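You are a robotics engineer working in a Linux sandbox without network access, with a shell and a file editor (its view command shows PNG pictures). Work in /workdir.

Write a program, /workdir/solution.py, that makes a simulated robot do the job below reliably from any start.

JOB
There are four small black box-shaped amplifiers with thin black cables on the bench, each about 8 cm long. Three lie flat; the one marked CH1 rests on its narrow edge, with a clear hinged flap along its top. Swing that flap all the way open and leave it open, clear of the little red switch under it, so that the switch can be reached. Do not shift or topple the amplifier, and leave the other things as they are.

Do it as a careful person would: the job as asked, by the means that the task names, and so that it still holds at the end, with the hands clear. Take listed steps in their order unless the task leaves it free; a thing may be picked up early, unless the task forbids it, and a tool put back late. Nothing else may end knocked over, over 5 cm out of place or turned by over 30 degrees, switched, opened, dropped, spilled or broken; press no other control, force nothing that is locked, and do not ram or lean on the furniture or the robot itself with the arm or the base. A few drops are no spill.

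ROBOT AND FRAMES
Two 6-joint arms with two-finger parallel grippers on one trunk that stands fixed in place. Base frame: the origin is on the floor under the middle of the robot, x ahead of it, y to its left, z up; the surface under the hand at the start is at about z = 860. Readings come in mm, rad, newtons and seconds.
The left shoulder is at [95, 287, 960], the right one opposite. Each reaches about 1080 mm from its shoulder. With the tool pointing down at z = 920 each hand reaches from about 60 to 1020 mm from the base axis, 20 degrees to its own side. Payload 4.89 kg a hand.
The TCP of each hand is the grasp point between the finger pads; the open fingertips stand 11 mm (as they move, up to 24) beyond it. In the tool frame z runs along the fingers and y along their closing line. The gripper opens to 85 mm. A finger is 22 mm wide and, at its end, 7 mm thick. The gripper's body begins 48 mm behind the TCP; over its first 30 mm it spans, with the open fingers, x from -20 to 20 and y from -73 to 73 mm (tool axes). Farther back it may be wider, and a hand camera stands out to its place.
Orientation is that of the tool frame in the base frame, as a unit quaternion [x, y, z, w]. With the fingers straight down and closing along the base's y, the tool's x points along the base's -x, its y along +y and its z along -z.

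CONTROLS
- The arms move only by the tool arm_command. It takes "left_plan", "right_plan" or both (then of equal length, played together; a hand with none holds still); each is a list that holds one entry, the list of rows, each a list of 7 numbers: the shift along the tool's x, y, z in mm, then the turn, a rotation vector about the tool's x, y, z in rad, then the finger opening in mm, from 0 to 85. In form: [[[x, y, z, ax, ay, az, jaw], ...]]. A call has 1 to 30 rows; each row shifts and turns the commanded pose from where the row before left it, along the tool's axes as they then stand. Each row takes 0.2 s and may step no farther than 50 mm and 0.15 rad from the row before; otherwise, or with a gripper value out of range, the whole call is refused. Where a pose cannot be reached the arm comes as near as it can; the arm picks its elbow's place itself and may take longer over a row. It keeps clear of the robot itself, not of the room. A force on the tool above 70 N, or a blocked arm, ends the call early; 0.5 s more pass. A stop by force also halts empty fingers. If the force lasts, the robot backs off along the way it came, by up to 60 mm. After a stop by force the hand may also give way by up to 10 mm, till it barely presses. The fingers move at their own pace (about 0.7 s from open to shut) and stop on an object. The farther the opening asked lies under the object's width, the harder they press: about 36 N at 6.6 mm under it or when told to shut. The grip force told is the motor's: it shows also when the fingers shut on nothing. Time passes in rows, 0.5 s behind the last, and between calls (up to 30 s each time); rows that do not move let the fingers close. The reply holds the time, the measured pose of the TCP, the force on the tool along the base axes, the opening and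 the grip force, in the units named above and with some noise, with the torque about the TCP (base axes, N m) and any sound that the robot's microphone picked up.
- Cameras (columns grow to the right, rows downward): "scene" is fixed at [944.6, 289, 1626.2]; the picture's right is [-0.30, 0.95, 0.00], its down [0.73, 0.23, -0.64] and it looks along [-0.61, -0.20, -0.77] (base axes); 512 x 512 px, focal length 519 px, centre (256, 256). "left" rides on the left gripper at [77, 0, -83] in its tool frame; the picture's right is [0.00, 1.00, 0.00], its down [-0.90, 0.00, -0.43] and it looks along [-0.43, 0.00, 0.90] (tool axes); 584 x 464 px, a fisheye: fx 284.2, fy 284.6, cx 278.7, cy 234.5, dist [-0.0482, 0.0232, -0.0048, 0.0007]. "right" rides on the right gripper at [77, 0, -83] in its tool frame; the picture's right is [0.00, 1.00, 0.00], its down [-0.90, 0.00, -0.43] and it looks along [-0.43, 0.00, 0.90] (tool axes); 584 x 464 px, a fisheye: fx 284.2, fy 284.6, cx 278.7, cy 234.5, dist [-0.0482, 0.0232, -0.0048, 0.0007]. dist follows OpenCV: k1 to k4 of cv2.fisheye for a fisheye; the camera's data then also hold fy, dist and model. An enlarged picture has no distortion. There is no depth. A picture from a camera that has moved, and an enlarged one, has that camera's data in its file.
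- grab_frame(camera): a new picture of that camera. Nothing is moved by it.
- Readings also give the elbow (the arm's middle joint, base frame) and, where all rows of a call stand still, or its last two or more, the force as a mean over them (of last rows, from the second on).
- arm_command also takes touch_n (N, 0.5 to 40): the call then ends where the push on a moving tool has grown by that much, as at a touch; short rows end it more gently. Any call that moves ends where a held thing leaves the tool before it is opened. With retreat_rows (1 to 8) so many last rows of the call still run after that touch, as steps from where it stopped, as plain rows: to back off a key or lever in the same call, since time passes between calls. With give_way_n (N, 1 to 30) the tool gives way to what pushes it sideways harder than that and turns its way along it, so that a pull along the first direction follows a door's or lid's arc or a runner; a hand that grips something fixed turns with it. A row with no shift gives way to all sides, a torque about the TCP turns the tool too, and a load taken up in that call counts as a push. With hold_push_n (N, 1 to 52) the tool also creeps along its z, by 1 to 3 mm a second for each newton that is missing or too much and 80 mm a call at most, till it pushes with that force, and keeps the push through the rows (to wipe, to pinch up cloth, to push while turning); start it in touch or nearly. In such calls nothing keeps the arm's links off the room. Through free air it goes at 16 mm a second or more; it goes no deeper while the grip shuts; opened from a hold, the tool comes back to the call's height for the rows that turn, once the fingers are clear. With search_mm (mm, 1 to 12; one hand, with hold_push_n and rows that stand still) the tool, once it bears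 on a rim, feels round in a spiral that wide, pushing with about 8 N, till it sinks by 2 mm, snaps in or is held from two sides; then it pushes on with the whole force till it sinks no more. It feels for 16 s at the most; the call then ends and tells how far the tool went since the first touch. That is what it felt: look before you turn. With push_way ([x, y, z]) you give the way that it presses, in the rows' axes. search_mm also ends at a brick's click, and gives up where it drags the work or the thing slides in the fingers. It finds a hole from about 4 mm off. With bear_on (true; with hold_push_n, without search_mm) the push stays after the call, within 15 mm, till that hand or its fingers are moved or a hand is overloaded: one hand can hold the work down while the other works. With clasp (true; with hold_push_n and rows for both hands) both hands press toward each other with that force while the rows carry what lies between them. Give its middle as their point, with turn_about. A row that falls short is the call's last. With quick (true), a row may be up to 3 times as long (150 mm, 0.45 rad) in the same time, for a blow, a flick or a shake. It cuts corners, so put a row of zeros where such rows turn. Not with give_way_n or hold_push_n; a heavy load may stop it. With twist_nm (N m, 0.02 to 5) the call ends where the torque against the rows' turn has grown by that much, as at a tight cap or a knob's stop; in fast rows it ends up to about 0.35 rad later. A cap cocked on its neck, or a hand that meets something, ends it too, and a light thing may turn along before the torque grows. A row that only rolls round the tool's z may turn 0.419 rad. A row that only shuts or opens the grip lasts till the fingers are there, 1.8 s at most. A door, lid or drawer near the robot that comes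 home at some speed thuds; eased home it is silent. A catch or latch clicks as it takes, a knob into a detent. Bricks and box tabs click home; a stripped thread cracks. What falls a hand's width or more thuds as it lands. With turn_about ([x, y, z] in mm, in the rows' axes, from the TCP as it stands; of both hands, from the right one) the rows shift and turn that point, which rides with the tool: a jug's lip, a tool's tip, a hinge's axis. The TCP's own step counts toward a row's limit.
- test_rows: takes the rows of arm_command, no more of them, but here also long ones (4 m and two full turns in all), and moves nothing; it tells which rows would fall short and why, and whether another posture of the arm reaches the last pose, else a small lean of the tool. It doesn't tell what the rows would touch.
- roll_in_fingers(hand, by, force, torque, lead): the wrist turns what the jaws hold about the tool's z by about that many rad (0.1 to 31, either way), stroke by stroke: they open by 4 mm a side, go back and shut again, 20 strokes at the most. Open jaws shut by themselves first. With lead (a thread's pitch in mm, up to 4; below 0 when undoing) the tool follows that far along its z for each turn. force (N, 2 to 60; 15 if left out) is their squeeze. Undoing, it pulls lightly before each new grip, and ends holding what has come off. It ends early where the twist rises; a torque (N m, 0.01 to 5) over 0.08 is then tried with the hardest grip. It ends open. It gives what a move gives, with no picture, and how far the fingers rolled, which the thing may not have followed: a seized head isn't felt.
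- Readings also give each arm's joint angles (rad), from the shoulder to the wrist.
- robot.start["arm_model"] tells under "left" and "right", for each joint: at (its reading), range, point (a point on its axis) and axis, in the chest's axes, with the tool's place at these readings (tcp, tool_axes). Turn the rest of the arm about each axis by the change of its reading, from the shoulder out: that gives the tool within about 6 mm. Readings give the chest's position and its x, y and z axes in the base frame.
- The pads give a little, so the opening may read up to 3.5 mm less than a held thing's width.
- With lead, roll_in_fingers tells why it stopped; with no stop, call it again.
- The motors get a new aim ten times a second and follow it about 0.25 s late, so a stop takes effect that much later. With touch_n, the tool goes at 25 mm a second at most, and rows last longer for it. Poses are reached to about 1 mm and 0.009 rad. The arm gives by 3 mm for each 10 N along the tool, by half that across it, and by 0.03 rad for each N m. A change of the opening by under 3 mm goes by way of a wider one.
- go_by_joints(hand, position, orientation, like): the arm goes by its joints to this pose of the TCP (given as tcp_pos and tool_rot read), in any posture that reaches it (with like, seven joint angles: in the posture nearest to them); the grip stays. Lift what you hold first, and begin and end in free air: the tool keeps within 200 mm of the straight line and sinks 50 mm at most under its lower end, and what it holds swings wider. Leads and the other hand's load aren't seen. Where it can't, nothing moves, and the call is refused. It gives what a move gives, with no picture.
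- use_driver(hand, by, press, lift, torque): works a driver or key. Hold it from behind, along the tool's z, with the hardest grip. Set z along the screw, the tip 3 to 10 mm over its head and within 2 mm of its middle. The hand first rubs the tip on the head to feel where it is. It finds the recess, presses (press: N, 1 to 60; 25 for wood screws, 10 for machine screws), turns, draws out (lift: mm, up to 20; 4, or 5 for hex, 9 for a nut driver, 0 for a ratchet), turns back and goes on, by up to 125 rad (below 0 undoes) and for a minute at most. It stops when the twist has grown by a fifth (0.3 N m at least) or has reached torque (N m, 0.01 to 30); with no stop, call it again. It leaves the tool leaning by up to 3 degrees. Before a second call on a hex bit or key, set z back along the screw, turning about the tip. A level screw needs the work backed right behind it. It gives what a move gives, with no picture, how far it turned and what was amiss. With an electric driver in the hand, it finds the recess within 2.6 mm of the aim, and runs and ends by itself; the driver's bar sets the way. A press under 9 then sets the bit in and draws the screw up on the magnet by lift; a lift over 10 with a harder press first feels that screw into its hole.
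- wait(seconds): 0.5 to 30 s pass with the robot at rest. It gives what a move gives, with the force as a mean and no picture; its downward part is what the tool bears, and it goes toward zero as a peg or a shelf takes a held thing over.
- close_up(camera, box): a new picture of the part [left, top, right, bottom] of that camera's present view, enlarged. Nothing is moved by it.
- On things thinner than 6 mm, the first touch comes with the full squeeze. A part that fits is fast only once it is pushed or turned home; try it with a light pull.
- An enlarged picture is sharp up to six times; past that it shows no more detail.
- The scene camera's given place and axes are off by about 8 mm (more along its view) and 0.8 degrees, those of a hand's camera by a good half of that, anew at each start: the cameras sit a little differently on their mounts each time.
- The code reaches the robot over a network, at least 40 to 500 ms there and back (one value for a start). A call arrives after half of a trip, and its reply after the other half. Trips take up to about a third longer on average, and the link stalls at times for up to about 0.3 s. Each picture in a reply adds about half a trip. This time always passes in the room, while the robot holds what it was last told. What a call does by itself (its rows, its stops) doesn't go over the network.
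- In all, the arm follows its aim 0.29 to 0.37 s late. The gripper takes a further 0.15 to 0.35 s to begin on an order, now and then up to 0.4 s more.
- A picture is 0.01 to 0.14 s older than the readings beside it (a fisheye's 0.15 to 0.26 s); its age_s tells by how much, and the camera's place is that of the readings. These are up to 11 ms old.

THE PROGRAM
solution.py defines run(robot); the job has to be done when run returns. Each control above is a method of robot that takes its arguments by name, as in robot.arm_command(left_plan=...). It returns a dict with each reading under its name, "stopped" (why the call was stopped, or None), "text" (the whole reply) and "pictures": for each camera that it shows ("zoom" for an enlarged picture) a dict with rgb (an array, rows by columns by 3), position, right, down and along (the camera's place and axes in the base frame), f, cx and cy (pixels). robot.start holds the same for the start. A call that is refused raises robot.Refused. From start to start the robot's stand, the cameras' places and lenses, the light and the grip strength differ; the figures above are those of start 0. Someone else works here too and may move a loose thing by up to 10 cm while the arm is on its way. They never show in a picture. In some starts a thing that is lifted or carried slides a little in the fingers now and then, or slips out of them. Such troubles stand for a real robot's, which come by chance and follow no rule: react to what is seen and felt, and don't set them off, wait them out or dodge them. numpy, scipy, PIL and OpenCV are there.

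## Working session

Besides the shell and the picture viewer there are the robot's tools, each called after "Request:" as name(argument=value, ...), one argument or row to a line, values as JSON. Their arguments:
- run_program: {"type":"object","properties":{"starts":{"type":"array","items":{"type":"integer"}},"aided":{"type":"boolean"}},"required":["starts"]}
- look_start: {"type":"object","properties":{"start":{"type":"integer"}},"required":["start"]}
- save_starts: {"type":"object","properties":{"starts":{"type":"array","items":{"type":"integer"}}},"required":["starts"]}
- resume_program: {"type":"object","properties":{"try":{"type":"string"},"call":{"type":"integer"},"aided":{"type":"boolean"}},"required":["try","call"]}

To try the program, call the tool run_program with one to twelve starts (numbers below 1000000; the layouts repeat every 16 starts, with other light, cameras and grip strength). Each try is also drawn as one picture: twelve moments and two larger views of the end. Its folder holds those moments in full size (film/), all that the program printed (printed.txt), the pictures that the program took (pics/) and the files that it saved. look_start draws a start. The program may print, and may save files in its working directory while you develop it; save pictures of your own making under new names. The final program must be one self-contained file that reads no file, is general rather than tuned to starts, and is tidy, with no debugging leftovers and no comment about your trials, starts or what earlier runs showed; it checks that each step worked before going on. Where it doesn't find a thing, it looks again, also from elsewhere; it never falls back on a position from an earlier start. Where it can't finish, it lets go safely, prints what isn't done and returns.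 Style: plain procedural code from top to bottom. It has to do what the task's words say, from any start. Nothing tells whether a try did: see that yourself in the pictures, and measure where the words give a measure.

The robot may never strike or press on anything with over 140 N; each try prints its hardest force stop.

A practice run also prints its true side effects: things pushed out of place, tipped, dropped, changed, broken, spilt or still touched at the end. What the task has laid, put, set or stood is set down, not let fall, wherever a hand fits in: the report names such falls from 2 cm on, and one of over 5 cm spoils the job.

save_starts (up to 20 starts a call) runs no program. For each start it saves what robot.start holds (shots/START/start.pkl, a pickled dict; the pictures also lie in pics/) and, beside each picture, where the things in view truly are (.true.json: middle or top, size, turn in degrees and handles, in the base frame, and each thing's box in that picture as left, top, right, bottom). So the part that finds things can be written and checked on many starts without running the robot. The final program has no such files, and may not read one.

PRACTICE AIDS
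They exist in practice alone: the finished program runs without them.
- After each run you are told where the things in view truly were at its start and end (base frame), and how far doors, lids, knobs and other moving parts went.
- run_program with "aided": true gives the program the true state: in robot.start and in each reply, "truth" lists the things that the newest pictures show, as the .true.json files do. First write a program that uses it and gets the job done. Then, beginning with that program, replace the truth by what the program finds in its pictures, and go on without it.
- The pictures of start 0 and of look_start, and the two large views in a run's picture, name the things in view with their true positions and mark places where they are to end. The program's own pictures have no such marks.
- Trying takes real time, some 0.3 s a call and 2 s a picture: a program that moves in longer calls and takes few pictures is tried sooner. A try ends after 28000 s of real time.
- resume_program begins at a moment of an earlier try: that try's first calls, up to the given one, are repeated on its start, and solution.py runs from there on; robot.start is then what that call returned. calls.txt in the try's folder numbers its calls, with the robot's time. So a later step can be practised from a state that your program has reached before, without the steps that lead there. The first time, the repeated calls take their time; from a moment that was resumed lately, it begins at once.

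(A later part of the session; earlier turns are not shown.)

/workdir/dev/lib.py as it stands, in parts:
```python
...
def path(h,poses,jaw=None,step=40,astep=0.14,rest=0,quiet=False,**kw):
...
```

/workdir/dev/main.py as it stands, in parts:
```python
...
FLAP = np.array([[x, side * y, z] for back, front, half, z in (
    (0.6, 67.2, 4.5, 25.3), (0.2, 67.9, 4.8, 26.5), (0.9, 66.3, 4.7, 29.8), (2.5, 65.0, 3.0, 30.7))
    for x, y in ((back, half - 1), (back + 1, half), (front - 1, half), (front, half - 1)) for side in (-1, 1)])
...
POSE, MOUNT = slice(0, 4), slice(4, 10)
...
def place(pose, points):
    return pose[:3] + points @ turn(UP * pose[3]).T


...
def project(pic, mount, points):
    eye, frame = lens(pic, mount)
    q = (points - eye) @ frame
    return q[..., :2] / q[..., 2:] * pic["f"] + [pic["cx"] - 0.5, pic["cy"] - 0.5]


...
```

```bash
cd /workdir; ls; cat dev/main.py
```

```text
dev
pics
runs
shots
solution.py
start0
"""Swing open the clear flap of the amplifier that stands on its narrow edge.

The right hand's camera finds the amplifier by its red switch and its outline. The shut fingertips
then lift the flap by its overhanging lip and push it round its hinge to the stop. Nothing is gripped.
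Lengths are in mm, angles in rad.
"""
import cv2
import numpy as np
from scipy.ndimage import map_coordinates
from scipy.spatial.transform import Rotation

UP = np.array([0.0, 0.0, 1.0])
BENCH = 860.0

# The amplifier's frame: x from the hinge towards the flap's free end, z up from the bench.
# Its pose is [x, y, z, yaw]; its parts are convex point sets, and the flap is the last of them.
HINGE = np.array([0.0, 0.0, 26.0])
SWITCH = np.array([60.7, 0.0, 27.5])
MIDDLE = np.array([29.0, 0.0, 18.0])
BODY = [np.array([[x, side * half, z] for x, z in profile for side in (-1, 1)]) for half, profile in (
    (4.9, [(0, 2.3), (65, 2.3), (65, 24.7), (0, 24.7)]),
    (4.9, [(0, 0.2), (17.4, 0.2), (17.4, 8), (0, 8)]),
    (4.9, [(54.5, 0.2), (65, 0.2), (65, 8), (54.5, 8)]),
    (4.9, [(0, 8), (-4, 9), (-4, 20.5), (0, 24.7)]),
    (3.9, [(-10.1, 10.1), (-3, 10.1), (-3, 18.4), (-10.1, 18.4)]))]
FLAP = np.array([[x, side * y, z] for back, front, half, z in (
    (0.6, 67.2, 4.5, 25.3), (0.2, 67.9, 4.8, 26.5), (0.9, 66.3, 4.7, 29.8), (2.5, 65.0, 3.0, 30.7))
    for x, y in ((back, half - 1), (back + 1, half), (front - 1, half), (front, half - 1)) for side in (-1, 1)])
FULLY_OPEN = np.radians(110)

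# A fit's state: the pose, the error of the camera's mount (shift, turn) and a bias of the edges.
SPREAD = np.array([50, 50, 10, 0.5, 4, 4, 4, 0.007, 0.007, 0.007, 0.1])
POSE, MOUNT = slice(0, 4), slice(4, 10)

FINGER_LENGTH = 24.3
FINGER_HALF_WIDTH = 11.0
LEAN = np.radians(30)
LIP_RADIUS = 66.2
PUSH_RADIUS = 59.0


class Trouble(Exception):
    """A step did not work."""


# ---------------------------------------------------------------- geometry

def turn(rotation_vector):
    return Rotation.from_rotvec(rotation_vector).as_matrix()


def place(pose, points):
    return pose[:3] + points @ turn(UP * pose[3]).T


def swung(points, angle):
    return HINGE + (points - HINGE) @ turn([0, -angle, 0]).T


def tool_axes(heading, pitch=0.0, roll=0.0):
    """Fingers down and the camera on the side `heading`; a positive pitch brings the camera over the fingertips."""
    return turn(UP * heading) @ turn([roll, 0, 0]) @ turn([0, -pitch, 0]) @ np.diag([1.0, -1.0, -1.0])


def wrapped(angle):
    return (angle + np.pi) % (2 * np.pi) - np.pi


# ---------------------------------------------------------------- pictures

def lens(pic, mount):
    given = np.column_stack([pic["right"], pic["down"], pic["along"]])
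    return pic["position"] + given @ mount[:3], given @ turn(mount[3:])


def project(pic, mount, points):
    eye, frame = lens(pic, mount)
    q = (points - eye) @ frame
    return q[..., :2] / q[..., 2:] * pic["f"] + [pic["cx"] - 0.5, pic["cy"] - 0.5]


def px_per_mm(pic, pose):
    return pic["f"] / ((place(pose, MIDDLE) - pic["position"]) @ pic["along"])


def sample(image, px):
    return map_coordinates(image, [px[..., 1], px[..., 0]], order=1, cval=np.nan)


def prepare(pic):
    """Add to a picture its colours and its brightness, both scaled by those of the bench's wood."""
    rgb = pic["rgb"].astype(np.float32)
    soft = cv2.GaussianBlur(rgb, (0, 0), 3)
    warm = soft[..., 0] + soft[..., 1] - 2 * soft[..., 2] - 2 * np.abs(soft[..., 0] - soft[..., 1])
    bright = soft.mean(2) > np.percentile(soft.mean(2), 50)
    wood = np.median(rgb[bright & (warm >= np.median(warm[bright]))], axis=0) + 1
    return dict(pic, colour=rgb / wood * np.float32([175, 155, 120]),
                grey=cv2.GaussianBlur(rgb.mean(2) / wood.mean(), (0, 0), 0.8))


def stitch(tiles):
    """Join enlarged pictures that were taken from one place."""
    f, size = 850.0, 1700
    whole = dict(tiles[0], f=f, cx=size / 2, cy=size / 2, colour=np.zeros((size, size, 3), np.float32),
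                 grey=np.full((size, size), np.nan, np.float32))
    for tile in tiles:
        k = f / tile["f"]
        warp = np.array([[k, 0, (size - 1) / 2 - k * (tile["cx"] - 0.5)], [0, k, (size - 1) / 2 - k * (tile["cy"] - 0.5)]])
        for layer in ("colour", "grey"):
            cv2.warpAffine(tile[layer], warp, (size, size), dst=whole[layer], borderMode=cv2.BORDER_TRANSPARENT)
    return whole


def outline(pic, state, angle):
    """Model points on the silhouette, their pixels, their outward normals, and which of them are the flap's."""
    scale = px_per_mm(pic, state[POSE])
    hulls, points, normals = [], [], []
    for part in BODY + [swung(FLAP, angle)]:
        px = project(pic, state[MOUNT], place(state[POSE], part))
        a = cv2.convexHull(px.astype(np.float32), returnPoints=False)[:, 0]
        b = np.roll(a, -1)
        side = px[b] - px[a]
        length = np.linalg.norm(side, axis=1) + 1e-9
        out = np.column_stack([side[:, 1], -side[:, 0]]) / length[:, None]
        hulls.append((out, (out * px[a]).sum(1)))
        way = np.arange(scale / 2, length.sum(), scale)
        j = np.searchsorted(np.cumsum(length), way)
        t = ((np.cumsum(length)[j] - way) / length[j])[:, None]
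        points.append(part[a[j]] * t + part[b[j]] * (1 - t))
        normals.append(out[j])
    of_flap = np.arange(sum(map(len, points))) >= sum(map(len, points[:-1]))
    points, normals = np.vstack(points), np.vstack(normals)
    px = project(pic, state[MOUNT], place(state[POSE], points))
    free = np.all([((px + normals * 0.15 * scale) @ out.T - reach).max(1) > 0 for out, reach in hulls], axis=0)
    return points[free], px[free], normals[free], of_flap[free]


def lightness(pic, px):
    return np.clip((sample(pic["grey"], px) - 0.42) / 0.25, 0, 1)


def match(pic, state, angle, reach):
    """Slide the silhouette over the picture: the best score (dark inside, light outside) and its marks."""
    points, px, normals, _ = outline(pic, state, angle)
    scale = px_per_mm(pic, state[POSE])
    steps = np.arange(-reach, reach + 0.1) * scale
    shifts = np.stack(np.meshgrid(steps, steps), -1).reshape(-1, 1, 2)
    inside, outside = (lightness(pic, (px + normals * depth * scale)[::2] + shifts) for depth in (-1.3, 1.3))
    scores = np.nan_to_num(outside * (1 - inside) - inside).mean(1)
    return scores.max(), (points, normals, px + shifts[scores.argmax()])


def edges(pic, state, angle, reach):
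    """Marks at the sharp steps from dark to light that lie within `reach` of the silhouette."""
    points, px, normals, _ = outline(pic, state, angle)
    t = np.arange(-reach - 0.8, reach + 0.81, 0.05) * px_per_mm(pic, state[POSE])
    grey = sample(pic["grey"], px[:, None] + normals[:, None] * t[:, None])
    inside, outside = np.maximum(grey[:, :-32], grey[:, 6:-26]), np.minimum(grey[:, 32:], grey[:, 26:-6])
    rise = np.nan_to_num((grey[:, 20:-12] - grey[:, 12:-20]) * ((inside < 0.6) & (outside > 0.45) & (outside > 1.4 * inside)))
    peak = rise.argmax(1)
    good = (rise.max(1) > 0.12) & (peak > 0) & (peak < rise.shape[1] - 1)
    return points[good], normals[good], (px + normals * t[peak + 16, None])[good]


def solve(pics, marks, state, tolerance, free):
    """Robust least squares: change the `free` part of the state so that the silhouettes meet their marks."""
    def misses(x):
        return np.concatenate([((project(pic, x[MOUNT], place(x[POSE], points)) - px) * normals).sum(1)
                               / px_per_mm(pic, state[POSE]) + x[-1] for pic, (points, normals, px) in zip(pics, marks)])

    state = state.copy()
    for _ in range(3):
        miss = misses(state)
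        slope = np.column_stack([(misses(state + step * 1e-4) - miss) / 1e-4 for step in np.diag(SPREAD)[free]])
        weight = 0.2 / max(tolerance, 0.3) ** 2 / (1 + (miss / tolerance) ** 2) ** 2
        prior = (np.r_[np.zeros(4), state[4:]] / SPREAD)[free]
        normal = slope.T @ (slope * weight[:, None]) + np.eye(len(prior))
        state[free] -= SPREAD[free] * np.linalg.solve(normal, slope.T @ (weight * miss) + prior)
    return state


def fit(pics, state, angle, reach, free):
    """Fit the model to the pictures; also give, for each picture, the share of the silhouette that lies on edges."""
    if reach:
        state = solve(pics, [match(pic, state, angle, reach)[1] for pic in pics], state, 20, free)
    for band in (2.5, 2, 1.5, 1, 0.7, 0.5, 0.5):
        state = solve(pics, [edges(pic, state, angle, band) for pic in pics], state, band / 2.5, free)
    return state, np.array([len(edges(pic, state, angle, 0.4)[0]) / len(outline(pic, state, angle)[0]) for pic in pics])


def flap_angle(pics, state):
    """The flap's angle: the one at which most of its silhouette lies on steps from dark to light."""
    def score(angle):
        total = 0.0
        for pic in pics:
            _, px, normals, of_flap = outline(pic, state, angle)
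            step = normals[of_flap] * 0.6 * px_per_mm(pic, state[POSE])
            inside, outside = sample(pic["grey"], px[of_flap] - step), sample(pic["grey"], px[of_flap] + step)
            total += np.nan_to_num(np.clip(np.log((outside + 0.1) / (inside + 0.1)), -0.4, 0.4)).mean()
        return total / len(pics)

    angles = np.radians(np.arange(0, 120, 0.5))
    scores = np.array([score(angle) for angle in angles])
    flap_angle.scores = scores
    return angles[scores.argmax()], scores.max()


def candidates(pic, mount):
    """States that put the switch on a small red spot and the body on a matching outline, the best first."""
    r, g, b = cv2.split(cv2.GaussianBlur(pic["colour"], (0, 0), 1.5))
    red = np.minimum(r - g, r + b - 2 * g) / (r + 20)
    eye, frame = lens(pic, mount)
    spine = np.array([[x, y, 22.0] for x in range(0, 66, 3) for y in (-3, 0, 3)])
    found, spots = [], []
    for level in (0.2, 0.13, 0.08):
        _, _, stats, middles = cv2.connectedComponentsWithStats((red > level).astype(np.uint8))
        for stat, px in zip(stats[1:], middles[1:]):
            ray = frame @ np.r_[(px - [pic["cx"] - 0.5, pic["cy"] - 0.5]) / pic["f"], 1]
            depth = (BENCH + SWITCH[2] - eye[2]) / min(ray[2], -0.1)
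            spot, mm = eye + ray * depth, depth / pic["f"]
            if 2 < stat[4] * mm ** 2 < 45 and max(stat[2:4]) * mm < 10 and all(np.linalg.norm(spot - s) > 3 for s in spots):
                spots.append(spot)
    for spot in spots:
        states = [np.r_[spot - turn(UP * yaw) @ SWITCH, yaw, mount, 0] for yaw in np.radians(np.arange(0, 360, 3))]
        scored = [(match(pic, state, 0.0, 2)[0], state) for state in states
                  if np.nan_to_num(lightness(pic, project(pic, mount, place(state[POSE], spine))), nan=1).mean() < 0.2]
        if scored:
            found.append(max(scored, key=lambda item: item[0]))
    return sorted(found, key=lambda item: -item[0])


# ---------------------------------------------------------------- the arm

def measured(reading, hand):
    return np.array(reading[hand + "_tcp_pos"], float), Rotation.from_quat(reading[hand + "_tool_rot"]).as_matrix()


def new_arm(robot, hand):
    """The arm's commanded pose and opening, its last reading, and where its camera sits on the tool."""
    position, axes = measured(robot.start, hand)
    pic = robot.start["pictures"][hand]
    return {"robot": robot, "hand": hand, "pose": (position, axes), "jaw": 85.0, "reading": robot.start,
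            "camera": pic, "eye": (pic["position"] - position) @ axes,
            "view": axes.T @ np.column_stack([pic["right"], pic["down"], pic["along"]]),
            "base": np.array(robot.start["arm_model"][hand]["point"][0])}


def rows_through(arm, poses, step, swivel):
    """Rows that lead through the poses, rounded as the robot takes them, and the pose where they end."""
    position, axes = arm["pose"]
    rows = []
    for goal, goal_axes in poses:
        origin, origin_axes = position, axes
        whole = Rotation.from_matrix(axes.T @ goal_axes).as_rotvec()
        count = int(max(np.linalg.norm(goal - origin) / step, np.linalg.norm(whole) / swivel)) + 1
        for share in np.arange(1, count + 1) / count:
            shift = np.round((origin + (goal - origin) * share - position) @ axes, 1)
            twist = np.round(Rotation.from_matrix(axes.T @ origin_axes @ turn(whole * share)).as_rotvec(), 3)
            rows.append([*shift.tolist(), *twist.tolist(), arm["jaw"]])
            position, axes = position + axes @ shift, axes @ turn(twist)
    return rows, (position, axes)


def reachable(arm, poses):
    rows, _ = rows_through(arm, poses, 1000, 1.0)
    return "fall short" not in arm["robot"].test_rows(**{arm["hand"] + "_plan": [rows]})["text"]


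def go(arm, poses, step=40.0, rest=0, **options):
    """Move through the poses and make sure that the hand has arrived."""
    rows, end = rows_through(arm, poses, step, 0.14)
    rows += [[0.0] * 6 + [arm["jaw"]]] * rest
    for first in range(0, len(rows), 30):
        arm["reading"] = arm["robot"].arm_command(**{arm["hand"] + "_plan": [rows[first:first + 30]]}, **options)
        if arm["reading"]["stopped"]:
            break
    arm["pose"] = measured(arm["reading"], arm["hand"])
    if arm["reading"]["stopped"] or np.linalg.norm(arm["pose"][0] - end[0]) > 4:
        raise Trouble("the hand did not arrive: " + (arm["reading"]["stopped"] or "out of reach"))
    arm["pose"] = end


def inward(arm, point):
    """The heading from a point to the arm's base: with the camera on that side, the wrist is mid-range."""
    return np.arctan2(arm["base"][1] - point[1], arm["base"][0] - point[0])


def travel(arm, position, axes):
    """Go to a pose in free air, by way of the wrist's mid-range if need be; False if it can't be reached."""
    middle = (arm["pose"][0] + position) / 2
    for poses in ([(position, axes)], [(middle, tool_axes(inward(arm, middle))), (position, axes)]):
        if reachable(arm, poses):
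            go(arm, poses, rest=3)
            return True
    return False


def rise(arm, height):
    position, axes = arm["pose"]
    if position[2] < height:
        go(arm, [(np.r_[position[:2], height], axes)])


def enlarge(arm, offset, half):
    """An enlarged picture of the square at `offset` px from the middle of the hand camera's view."""
    rows, columns = arm["camera"]["rgb"].shape[:2]
    half = int(min(half, rows / 2))
    x = int(np.clip(arm["camera"]["cx"] + offset[0], half, columns - half))
    y = int(np.clip(arm["camera"]["cy"] + offset[1], half, rows - half))
    return prepare(arm["robot"].close_up(camera=arm["hand"], box=[x - half, y - half, x + half, y + half])["pictures"]["zoom"])


def look_at(arm, point, radius):
    position, axes = arm["pose"]
    q = ((point - position) @ axes - arm["eye"]) @ arm["view"]
    f = arm["camera"]["f"]
    return enlarge(arm, f * np.arctan(q[:2] / q[2]), f * np.arctan(radius / np.linalg.norm(q)))


def look_around(arm, point, radius, views):
    """Pictures of a point from those of the views (heading, pitch, roll, distance) that can be reached."""
    pics = []
    for heading, pitch, roll, distance in views:
        axes = tool_axes(heading, np.radians(pitch), np.radians(roll))
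        if travel(arm, point - axes @ (arm["eye"] + arm["view"][:, 2] * distance), axes):
            pics.append(look_at(arm, point, radius))
    return pics


# ---------------------------------------------------------------- the job

def work_heading(arm, pose):
    """The camera's side while the fingers work: over the hinge, unless the wrist can't turn that far."""
    heading = pose[3] + np.pi
    return heading if abs(wrapped(heading - inward(arm, pose))) < np.radians(160) else pose[3]


def measure_closely(arm, state):
    """Fit the pose and the camera's mount to views from all round; None if they don't show the standing amplifier."""
    heading = work_heading(arm, state[POSE])
    neutral = inward(arm, state[POSE])
    roll = wrapped(heading - neutral)
    across, opposite = (neutral + np.clip(roll - np.copysign(k * np.pi / 2, roll), -2.5, 2.5) for k in (1, 2))
    pics = look_around(arm, place(state[POSE], MIDDLE), 58, [
        (opposite, 10, 0, 190), (across, -8, 0, 190), (across, 20, 0, 190), (heading, 25, 0, 260),
        (heading, 15, 25, 190), (heading, 15, -25, 190)])
    if len(pics) < 4:
        return None, pics
    state, support = fit(pics, state, 0.0, 16, slice(None))
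    LOG("close", state, support, pics)
    if support.min() < 0.2 or support.mean() < 0.35 or abs(state[2] - BENCH) > 10:
        return None, pics
    return state, pics


def find(arm, mount):
    """Search the bench from several places until a close look confirms the amplifier."""
    arm["jaw"] = 85.0
    for x, y in ((600, 0), (560, 110), (640, -130), (500, -40), (660, 80), (520, 220), (600, -280)):
        rise(arm, BENCH + 200)
        if not travel(arm, np.array([x, y, BENCH + 260]), tool_axes(np.pi)):
            continue
        tiles = [enlarge(arm, (u, v), 73) for v in (-10, -140) for u in (-130, 130, 0)]
        found = candidates(stitch(tiles), mount)
        LOG("survey", found, tiles)
        for score, guess in found[:2]:
            if score > 0.25:
                state, pics = measure_closely(arm, guess)
                if state is not None:
                    return state, pics
    raise Trouble("no amplifier that stands on its edge was found")


def finger_pose(arm, pose, radius, angle, lift=0.0):
    """The tool's pose that puts the fingertips' upper edge at this radius and angle about the hinge."""
    heading = work_heading(arm, pose)
    side = np.sign(-np.cos(heading - pose[3]))
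    axes = tool_axes(heading, side * LEAN)
    edge = place(pose, swung(HINGE + [radius, 0, 0], angle)) + UP * lift
    return edge - axes @ [side * FINGER_HALF_WIDTH, 0, FINGER_LENGTH], axes


def main(robot):
    arm, other = new_arm(robot, "right"), new_arm(robot, "left")
    position, axes = other["pose"]
    go(other, [(np.array([500.0, max(position[1], 450.0), max(position[2], 1150.0)]), axes)])
    state, pics = find(arm, np.zeros(6))
    return arm, state, pics
```

```bash
cd /workdir; cat dev/log.py; echo -------; cat dev/e7.py; echo ------; cat dev/mont.py; echo -----; cat dev/t4.py
```

```text
import pickle
np.set_printoptions(precision=2,suppress=True,linewidth=200)
DATA=[]
def slim(pics): return [{k:v for k,v in p.items() if k not in('colour','grey')} for p in pics]
def LOG(kind,*a):
    if kind=='survey': print(kind,[(round(float(s),2),x[:2].round().tolist(),round(np.degrees(x[3]))) for s,x in a[0][:3]])
    else: print(kind,a[0][:3],round(np.degrees(a[0][3]),2),a[0][4:7],a[0][7:10]*1000,a[0][10].round(2),*a[1:-1])
    DATA.append((kind,*a[:-1],slim(a[-1]))); pickle.dump(DATA,open('data.pkl','wb'))
def edge_at(arm,pose):
    p,R=measured(arm['reading'],arm['hand']); R=arm['pose'][1]
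    e=(p+R@[FINGER_HALF_WIDTH,0,FINGER_LENGTH]-pose[:3])@turn(UP*pose[3])
    return e
def tell(arm):
    r=arm['robot'].grab_frame(camera='right')
    for t in r.get('truth',[]):
        if (t['name']=='fibre amplifier cover' and abs(t['axis'][2])<0.5) or (t['name']=='fibre amplifier' and t['size'][1]<15): print('   TRUE',*[f'{k} {v}' for k,v in t.items() if k in('centre','now','pivot','yaw','tilt','axis')])
-------
def check(arm,state):
    pose=state[POSE]; h=work_heading(arm,pose); arm['jaw']=85.
    pics=look_around(arm,place(pose,np.array([20,0,35.])),75,[(h,15,-25,250),(h,15,25,250),(h,25,0,250)])
    a,s=flap_angle(pics,state); st,sup=fit(pics,state,a,0,POSE)
    LOG('check',st,sup,round(np.degrees(a),1),round(s,2),(st[:3]-pose[:3])@turn(UP*pose[3]),pics); tell(arm)
    return st,a
def run(robot):
    arm,state,pics=main(robot); pose=state[POSE]; d=np.radians
    F=lambda r,a,l=0: finger_pose(arm,pose,r,d(a),l)
    arm['jaw']=0.
    travel(arm,*F(72,-3.2,30))
    pics.append(look_at(arm,place(pose,MIDDLE),55))
    state,sup=fit(pics,state,0.,0,slice(None)); LOG('hover',state,sup,pics[-1:]); pose=state[POSE]
    go(arm,[F(71,-3.2)],step=5,touch_n=5); print(edge_at(arm,pose))
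    go(arm,[F(LIP_RADIUS,-3.2)],step=2); print(edge_at(arm,pose))
    look_at(arm,place(pose,np.array([65,0,25.])),20)
    for a0,a1 in((-3,4),(4,15),(15,33)):
        go(arm,[F(LIP_RADIUS,a) for a in np.linspace(a0,a1,int((a1-a0)/2)+1)[1:]]); print(a1,edge_at(arm,pose),arm['reading']['right_contact_force']); tell(arm)
    look_at(arm,place(pose,np.array([50,0,45.])),30)
    go(arm,[F(LIP_RADIUS+1,30),F(76,28),F(76,28,60)],step=10)
    state,a=check(arm,state); pose=state[POSE]; a=np.degrees(a)
    if a>25:
        arm['jaw']=0.
        travel(arm,*F(75,a-9,60)); go(arm,[F(75,a-9),F(PUSH_RADIUS,a-9)],step=10)
        for a0,a1 in((a-9,60),(60,100),(100,108),(108,111)):
            go(arm,[F(PUSH_RADIUS,a) for a in np.linspace(a0,a1,int((a1-a0)/3)+1)[1:]]); print(a1,edge_at(arm,pose)); tell(arm)
        go(arm,[F(PUSH_RADIUS,100),F(PUSH_RADIUS+3,90),F(PUSH_RADIUS+3,90,40)],step=10)
        state,a=check(arm,state)
------
import sys,glob,cv2,numpy as np
out=sys.argv[1]; cols=int(sys.argv[2]); size=int(sys.argv[3]); fs=sys.argv[4:]
ims=[]
for f in fs:
    im=cv2.imread(f); s=size/max(im.shape[:2]); im=cv2.resize(im,None,fx=s,fy=s,interpolation=cv2.INTER_AREA if s<1 else cv2.INTER_CUBIC)
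    c=np.zeros((size,size,3),np.uint8); c[:im.shape[0],:im.shape[1]]=im[:size,:size]
    cv2.putText(c,'/'.join(f.split('/')[-3:]).replace('/pics',''),(3,14),0,0.45,(0,255,255),1)
    ims.append(c)
while len(ims)%cols: ims.append(np.zeros_like(ims[0]))
cv2.imwrite(out,np.vstack([np.hstack(ims[i:i+cols]) for i in range(0,len(ims),cols)]))
-----
import sys,pickle,time; sys.path.insert(0,'dev')
from main import *
np.set_printoptions(precision=2,suppress=True,linewidth=200)
for s in (0,1,2,7,8,14):
    D=pickle.load(open(f'runs/006_start{s}/data.pkl','rb'))
    t=time.time(); W=stitch([prepare(p) for p in D['over']]); C=candidates(W,np.zeros(6))
    print(s,D['t1']['pivot'],'t',round(time.time()-t,1),len(C),[(round(float(a),2),np.round(p[:2]).tolist(),round(np.degrees(p[3]))) for a,p in C[:3]])
    P=[prepare(p) for p in D['close']]
    x=np.r_[np.array(D['t1']['pivot'])+[3,-3,-26],np.radians(252),np.zeros(7)]
    x,sup=fit(P,x,0.,16,slice(None)); print('   ',x[:3],round(np.degrees(x[3]),2),sup,flap_angle(P,x))
print(tool_axes(np.pi).round(2)); print(tool_axes(np.pi/2,0.5).round(2))
```

Request:
run_program(
  starts=[0],
  aided=true,
)

```text
start 0: the program ran to its end; ended at 55 s after 51 calls; force stops 0; side effects: none; picture: runs/008_start0/film.png
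truly, at the start (base frame, mm): fibre amplifier cover middle [567.0, 66.0, 888.0], turned to -0.0 degrees (shut 0.0, open 110.0); carton lid middle [477.0, -312.0, 972.0], turned to -0.0 degrees (shut 0.0, open 175.0); slot sensor plug middle [705.0, 286.0, 864.0], turned -55.0 degrees; angled pick head middle [626.0, -94.0, 871.0], turned 49.0 degrees; grey cable coil middle [509.0, -98.0, 867.0], turned -10.0 degrees; grey sensor lead middle [570.0, -170.0, 866.0]; angled pick head plunger middle [636.0, -143.0, 873.0], slid to -0.0 (shut 0.0, open 5.0); sprung pick pad middle [628.0, -57.0, 875.0], slid to -0.0 (shut 0.0, open 3.0); black sensor lead middle [729.0, 254.0, 867.0]; grey sensor lead middle [664.0, -102.0, 870.0]; side pick head plunger middle [638.0, -216.0, 872.0], slid to -0.0 (shut 0.0, open 5.0); sprung pick pad middle [685.0, -138.0, 876.0], slid to -0.0 (shut 0.0, open 3.0); fibre amplifier cover middle [622.0, -13.0, 874.0], turned to 0.0 degrees (shut 0.0, open 110.0); side pick head middle [675.0, -178.0, 871.0], turned -89.0 degrees; parts carton middle [475.0, -312.0, 916.0], turned 91.0 degrees; fibre amplifier middle [631.0, 1.0, 876.0], turned 124.0 degrees
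truly, at the end (base frame, mm): fibre amplifier cover middle [568.0, 68.0, 888.0], turned to -0.0 degrees (shut 0.0, open 110.0); fibre amplifier middle [570.0, 74.0, 872.0], turned 75.0 degrees; black sensor lead middle [603.0, 30.0, 874.0]; fibre amplifier middle [577.0, 29.0, 865.0], turned 76.0 degrees; black sensor lead middle [577.0, 65.0, 864.0]; fibre amplifier cover middle [590.0, 20.0, 865.0], turned to 0.0 degrees (shut 0.0, open 110.0); black sensor lead middle [610.0, 76.0, 868.0]; cable marker sleeve middle [587.0, 74.0, 863.0], turned 35.0 degrees; fibre amplifier middle [631.0, 1.0, 876.0], turned 124.0 degrees; black cable coil middle [520.0, 96.0, 870.0], turned 48.0 degrees; fibre amplifier cover middle [622.0, -13.0, 874.0], turned to 0.0 degrees (shut 0.0, open 110.0); black cable coil middle [624.0, 14.0, 867.0], turned -97.0 degrees; black sensor lead middle [568.0, 121.0, 867.0]; fibre amplifier middle [613.0, 112.0, 867.0], turned 108.0 degrees; fibre amplifier cover middle [629.0, 111.0, 868.0], turned to -0.0 degrees (shut 0.0, open 110.0); black cable hank middle [659.0, 34.0, 865.0], turned -47.0 degrees
truly, parts that move: fibre amplifier cover turns from 0 (shut) to 110 (open) degrees: -0 at the start, -0 to -0 on the way, -0 at the end; carton lid turns from 0 (shut) to 175 (open) degrees: -0 at the start, -0 to -0 on the way, -0 at the end; angled pick head plunger slides from 0 (shut) to 5 (open) mm: -0 at the start, -0 to -0 on the way, -0 at the end; sprung pick pad slides from 0 (shut) to 3 (open) mm: -0 at the start, -0 to -0 on the way, -0 at the end; side pick head plunger slides from 0 (shut) to 5 (open) mm: -0 at the start, -0 to -0 on the way, -0 at the end; fibre amplifier cover turns from 0 (shut) to 110 (open) degrees: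 0 at the start, 0 to 0 on the way, 0 at the end; fibre amplifier cover turns from 0 (shut) to 110 (open) degrees: 0 at the start, 0 to 0 on the way, 0 at the end; fibre amplifier cover turns from 0 (shut) to 110 (open) degrees: -0 at the start, -0 to -0 on the way, -0 at the end
survey [(0.36, [573.0, 92.0], 258), (0.12, [592.0, 47.0], 258), (0.07, [593.0, 7.0], 312)]
close [575.7   99.11 860.32] 255.91 [ 2.62  2.5  -3.91] [3.   7.96 0.87] 0.07 [0.56 0.51 0.3  0.84 0.63 0.43]
hover [575.86  99.09 860.31] 255.64 [ 2.78  2.54 -4.02] [3.2  7.24 5.37] 0.07 [0.55 0.5  0.3  0.84 0.62 0.44 0.87]
[71.1   0.06 22.14]
[65.91  0.59 22.44]
4 [65.93  0.5  30.54] [0.2, 0.5, 0.0]
   TRUE centre [568.0, 68.0, 888.0] axis [-0.97, 0.25, 0.0] pivot [577.0, 101.0, 886.0] now -0.0
   TRUE centre [570.0, 74.0, 872.0] yaw 75.0 tilt 0
15 [64.77  0.61 43.04] [1.1, -0.4, 0.4]
   TRUE centre [568.0, 68.0, 888.0] axis [-0.97, 0.25, 0.0] pivot [577.0, 101.0, 886.0] now -0.0
   TRUE centre [570.0, 74.0, 872.0] yaw 75.0 tilt 0
33 [55.04  0.29 62.04] [1.1, 0.7, -0.8]
   TRUE centre [568.0, 68.0, 888.0] axis [-0.97, 0.25, 0.0] pivot [577.0, 101.0, 886.0] now -0.0
   TRUE centre [570.0, 74.0, 872.0] yaw 75.0 tilt 0
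check [576.69 100.23 860.24] 255.98 [ 2.78  2.54 -4.02] [3.2  7.24 5.37] 0.07 [0.3  0.63 0.81] 0.0 0.17 [-1.31  0.52 -0.07]
   TRUE centre [568.0, 68.0, 888.0] axis [-0.97, 0.25, 0.0] pivot [577.0, 101.0, 886.0] now -0.0
   TRUE centre [570.0, 74.0, 872.0] yaw 75.0 tilt 0
```

```bash
cd /workdir; ls runs/008_start0/pics | grep png; cat runs/008_start0/calls.txt | cut -c1-150 | tail -32
```

```text
000_left.png
000_right.png
000_scene.png
004_zoom.png
005_zoom.png
006_zoom.png
007_zoom.png
008_zoom.png
009_zoom.png
013_zoom.png
017_zoom.png
020_zoom.png
024_zoom.png
027_zoom.png
031_zoom.png
034_zoom.png
038_zoom.png
040_right.png
042_right.png
045_right.png
046_zoom.png
051_zoom.png
054_zoom.png
058_zoom.png
059_right.png
20 20.4 s arm_command
21 20.6 s close_up
22 20.8 s test_rows
23 22.9 s arm_command
24 23.0 s close_up
25 23.3 s test_rows
26 26.0 s arm_command
27 26.1 s close_up
28 27.8 s test_rows
29 29.8 s arm_command
30 29.9 s close_up
31 32.9 s arm_command
32 34.2 s arm_command
33 34.3 s close_up
34 35.7 s arm_command
35 35.8 s grab_frame
36 37.6 s arm_command
37 37.7 s grab_frame
38 40.3 s arm_command
39 40.4 s grab_frame
40 40.5 s close_up
41 43.2 s arm_command
42 43.3 s test_rows
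43 45.4 s arm_command
44 45.5 s close_up
45 45.8 s test_rows
46 48.4 s arm_command
47 48.5 s close_up
48 48.8 s test_rows
49 50.9 s arm_command
50 51.0 s close_up
51 54.8 s grab_frame
```

```bash
cd /workdir; P=runs/008_start0/pics; python3 dev/mont.py pics/m.png 3 560 $P/034_zoom.png $P/038_zoom.png $P/046_zoom.png $P/040_right.png $P/027_zoom.png $P/020_zoom.png
```

```text
(no output)
```

View /workdir/pics/m.png

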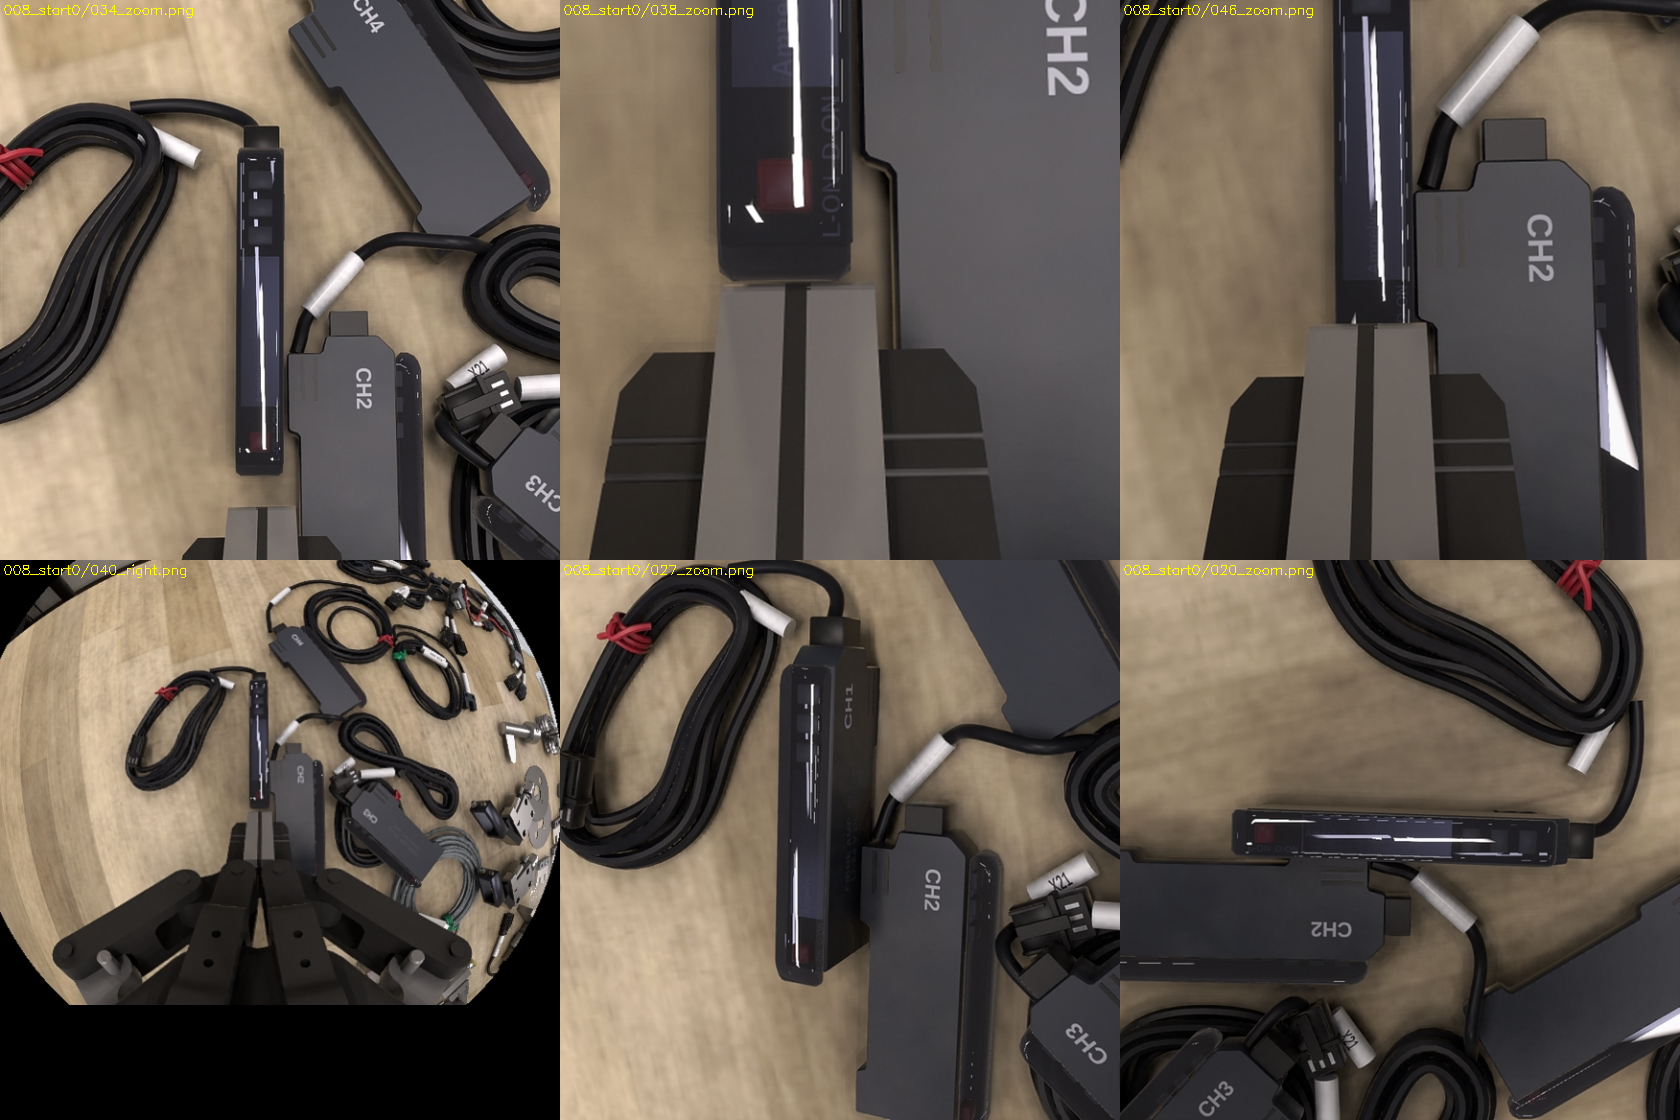

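```bash
cd /workdir; python3 - <<'E'
import json,glob
t=json.load(open(glob.glob('shots/0/pics/*right*.true.json')[0]))
t=t if isinstance(t,list) else t.get('things',t)
for x in t:
    if 'amplifier' in x['name']: print(x)
E
cat runs/008_start0/pics/038_zoom.json; ls runs/008_start0 runs/008_start0/film
```

```text
{'name': 'fibre amplifier cover', 'centre': [567.0, 66.0, 888.0], 'handles': [[559.0, 37.0, 888.0]], 'moves': 'turns', 'axis': [-0.97, 0.26, 0.0], 'pivot': [576.0, 99.0, 886.0], 'now': -0.0, 'shut_open': [0.0, 110.0], 'box': [391, 179, 432, 199]}
{'name': 'fibre amplifier cover', 'centre': [622.0, -13.0, 874.0], 'handles': [[639.0, -38.0, 873.0]], 'moves': 'turns', 'axis': [0.03, 0.06, -1.0], 'pivot': [605.0, 17.0, 876.0], 'now': 0.0, 'shut_open': [0.0, 110.0], 'box': [335, 207, 376, 234]}
{'name': 'fibre amplifier', 'centre': [631.0, 1.0, 876.0], 'size': [76.0, 25.0, 10.0], 'yaw': 124.0, 'tilt': 4, 'foot_top_z': [869.0, 883.0], 'box': [338, 210, 386, 248]}
{"position": [561.3, 38.5, 1008.3], "right": [0.9684, -0.2494, -0.0032], "down": [-0.249, -0.9654, -0.0768], "along": [0.0161, 0.0751, -0.997], "f": 1781.6, "cx": 296.4, "cy": 118.8, "age_s": 0.235}runs/008_start0:
calls.txt
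data.pkl
film
film.png
pics
printed.txt
solution.py

runs/008_start0/film:
00_0s.png
01_5s.png
02_14s.png
03_14s.png
04_20s.png
05_26s.png
06_33s.png
07_40s.png
08_45s.png
09_45s.png
10_51s.png
11_55s.png
```

```bash
cd /workdir; cat > dev/t5.py <<'E'
import sys,pickle,json; sys.path.insert(0,'dev')
from main import *
np.set_printoptions(precision=2,suppress=True,linewidth=200)
D=pickle.load(open('runs/008_start0/data.pkl','rb'))
st=[d for d in D if d[0]=='hover'][0][1]; st2=[d for d in D if d[0]=='check'][0][1]
def load(n):
    p=json.load(open(f'runs/008_start0/pics/{n}_zoom.json')); p={k:np.array(v) for k,v in p.items()}; p['rgb']=cv2.imread(f'runs/008_start0/pics/{n}_zoom.png')[...,::-1]; return p
p=load('038'); im=np.ascontiguousarray(p['rgb'][...,::-1]); print(im.shape)
im=cv2.resize(im,None,fx=2,fy=2,interpolation=cv2.INTER_CUBIC); im=(255*(im/255.)**0.6).astype(np.uint8)
for s,c in((st,(0,255,0)),(st2,(0,0,255))):
    for q in project(p,s[MOUNT],place(s[POSE],FLAP)): cv2.circle(im,tuple(int(v) for v in q*2+0.5),2,c,-1)
for q in project(p,st[MOUNT],place(st[POSE],np.array([[65.91,0.59+y,22.44] for y in(-7,0,7)]))): cv2.circle(im,tuple(int(v) for v in q*2+0.5),3,(255,255,0),-1)
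cv2.imwrite('pics/a.png',im)
E
python3 dev/t5.py
```

```text
(584, 584, 3)
```

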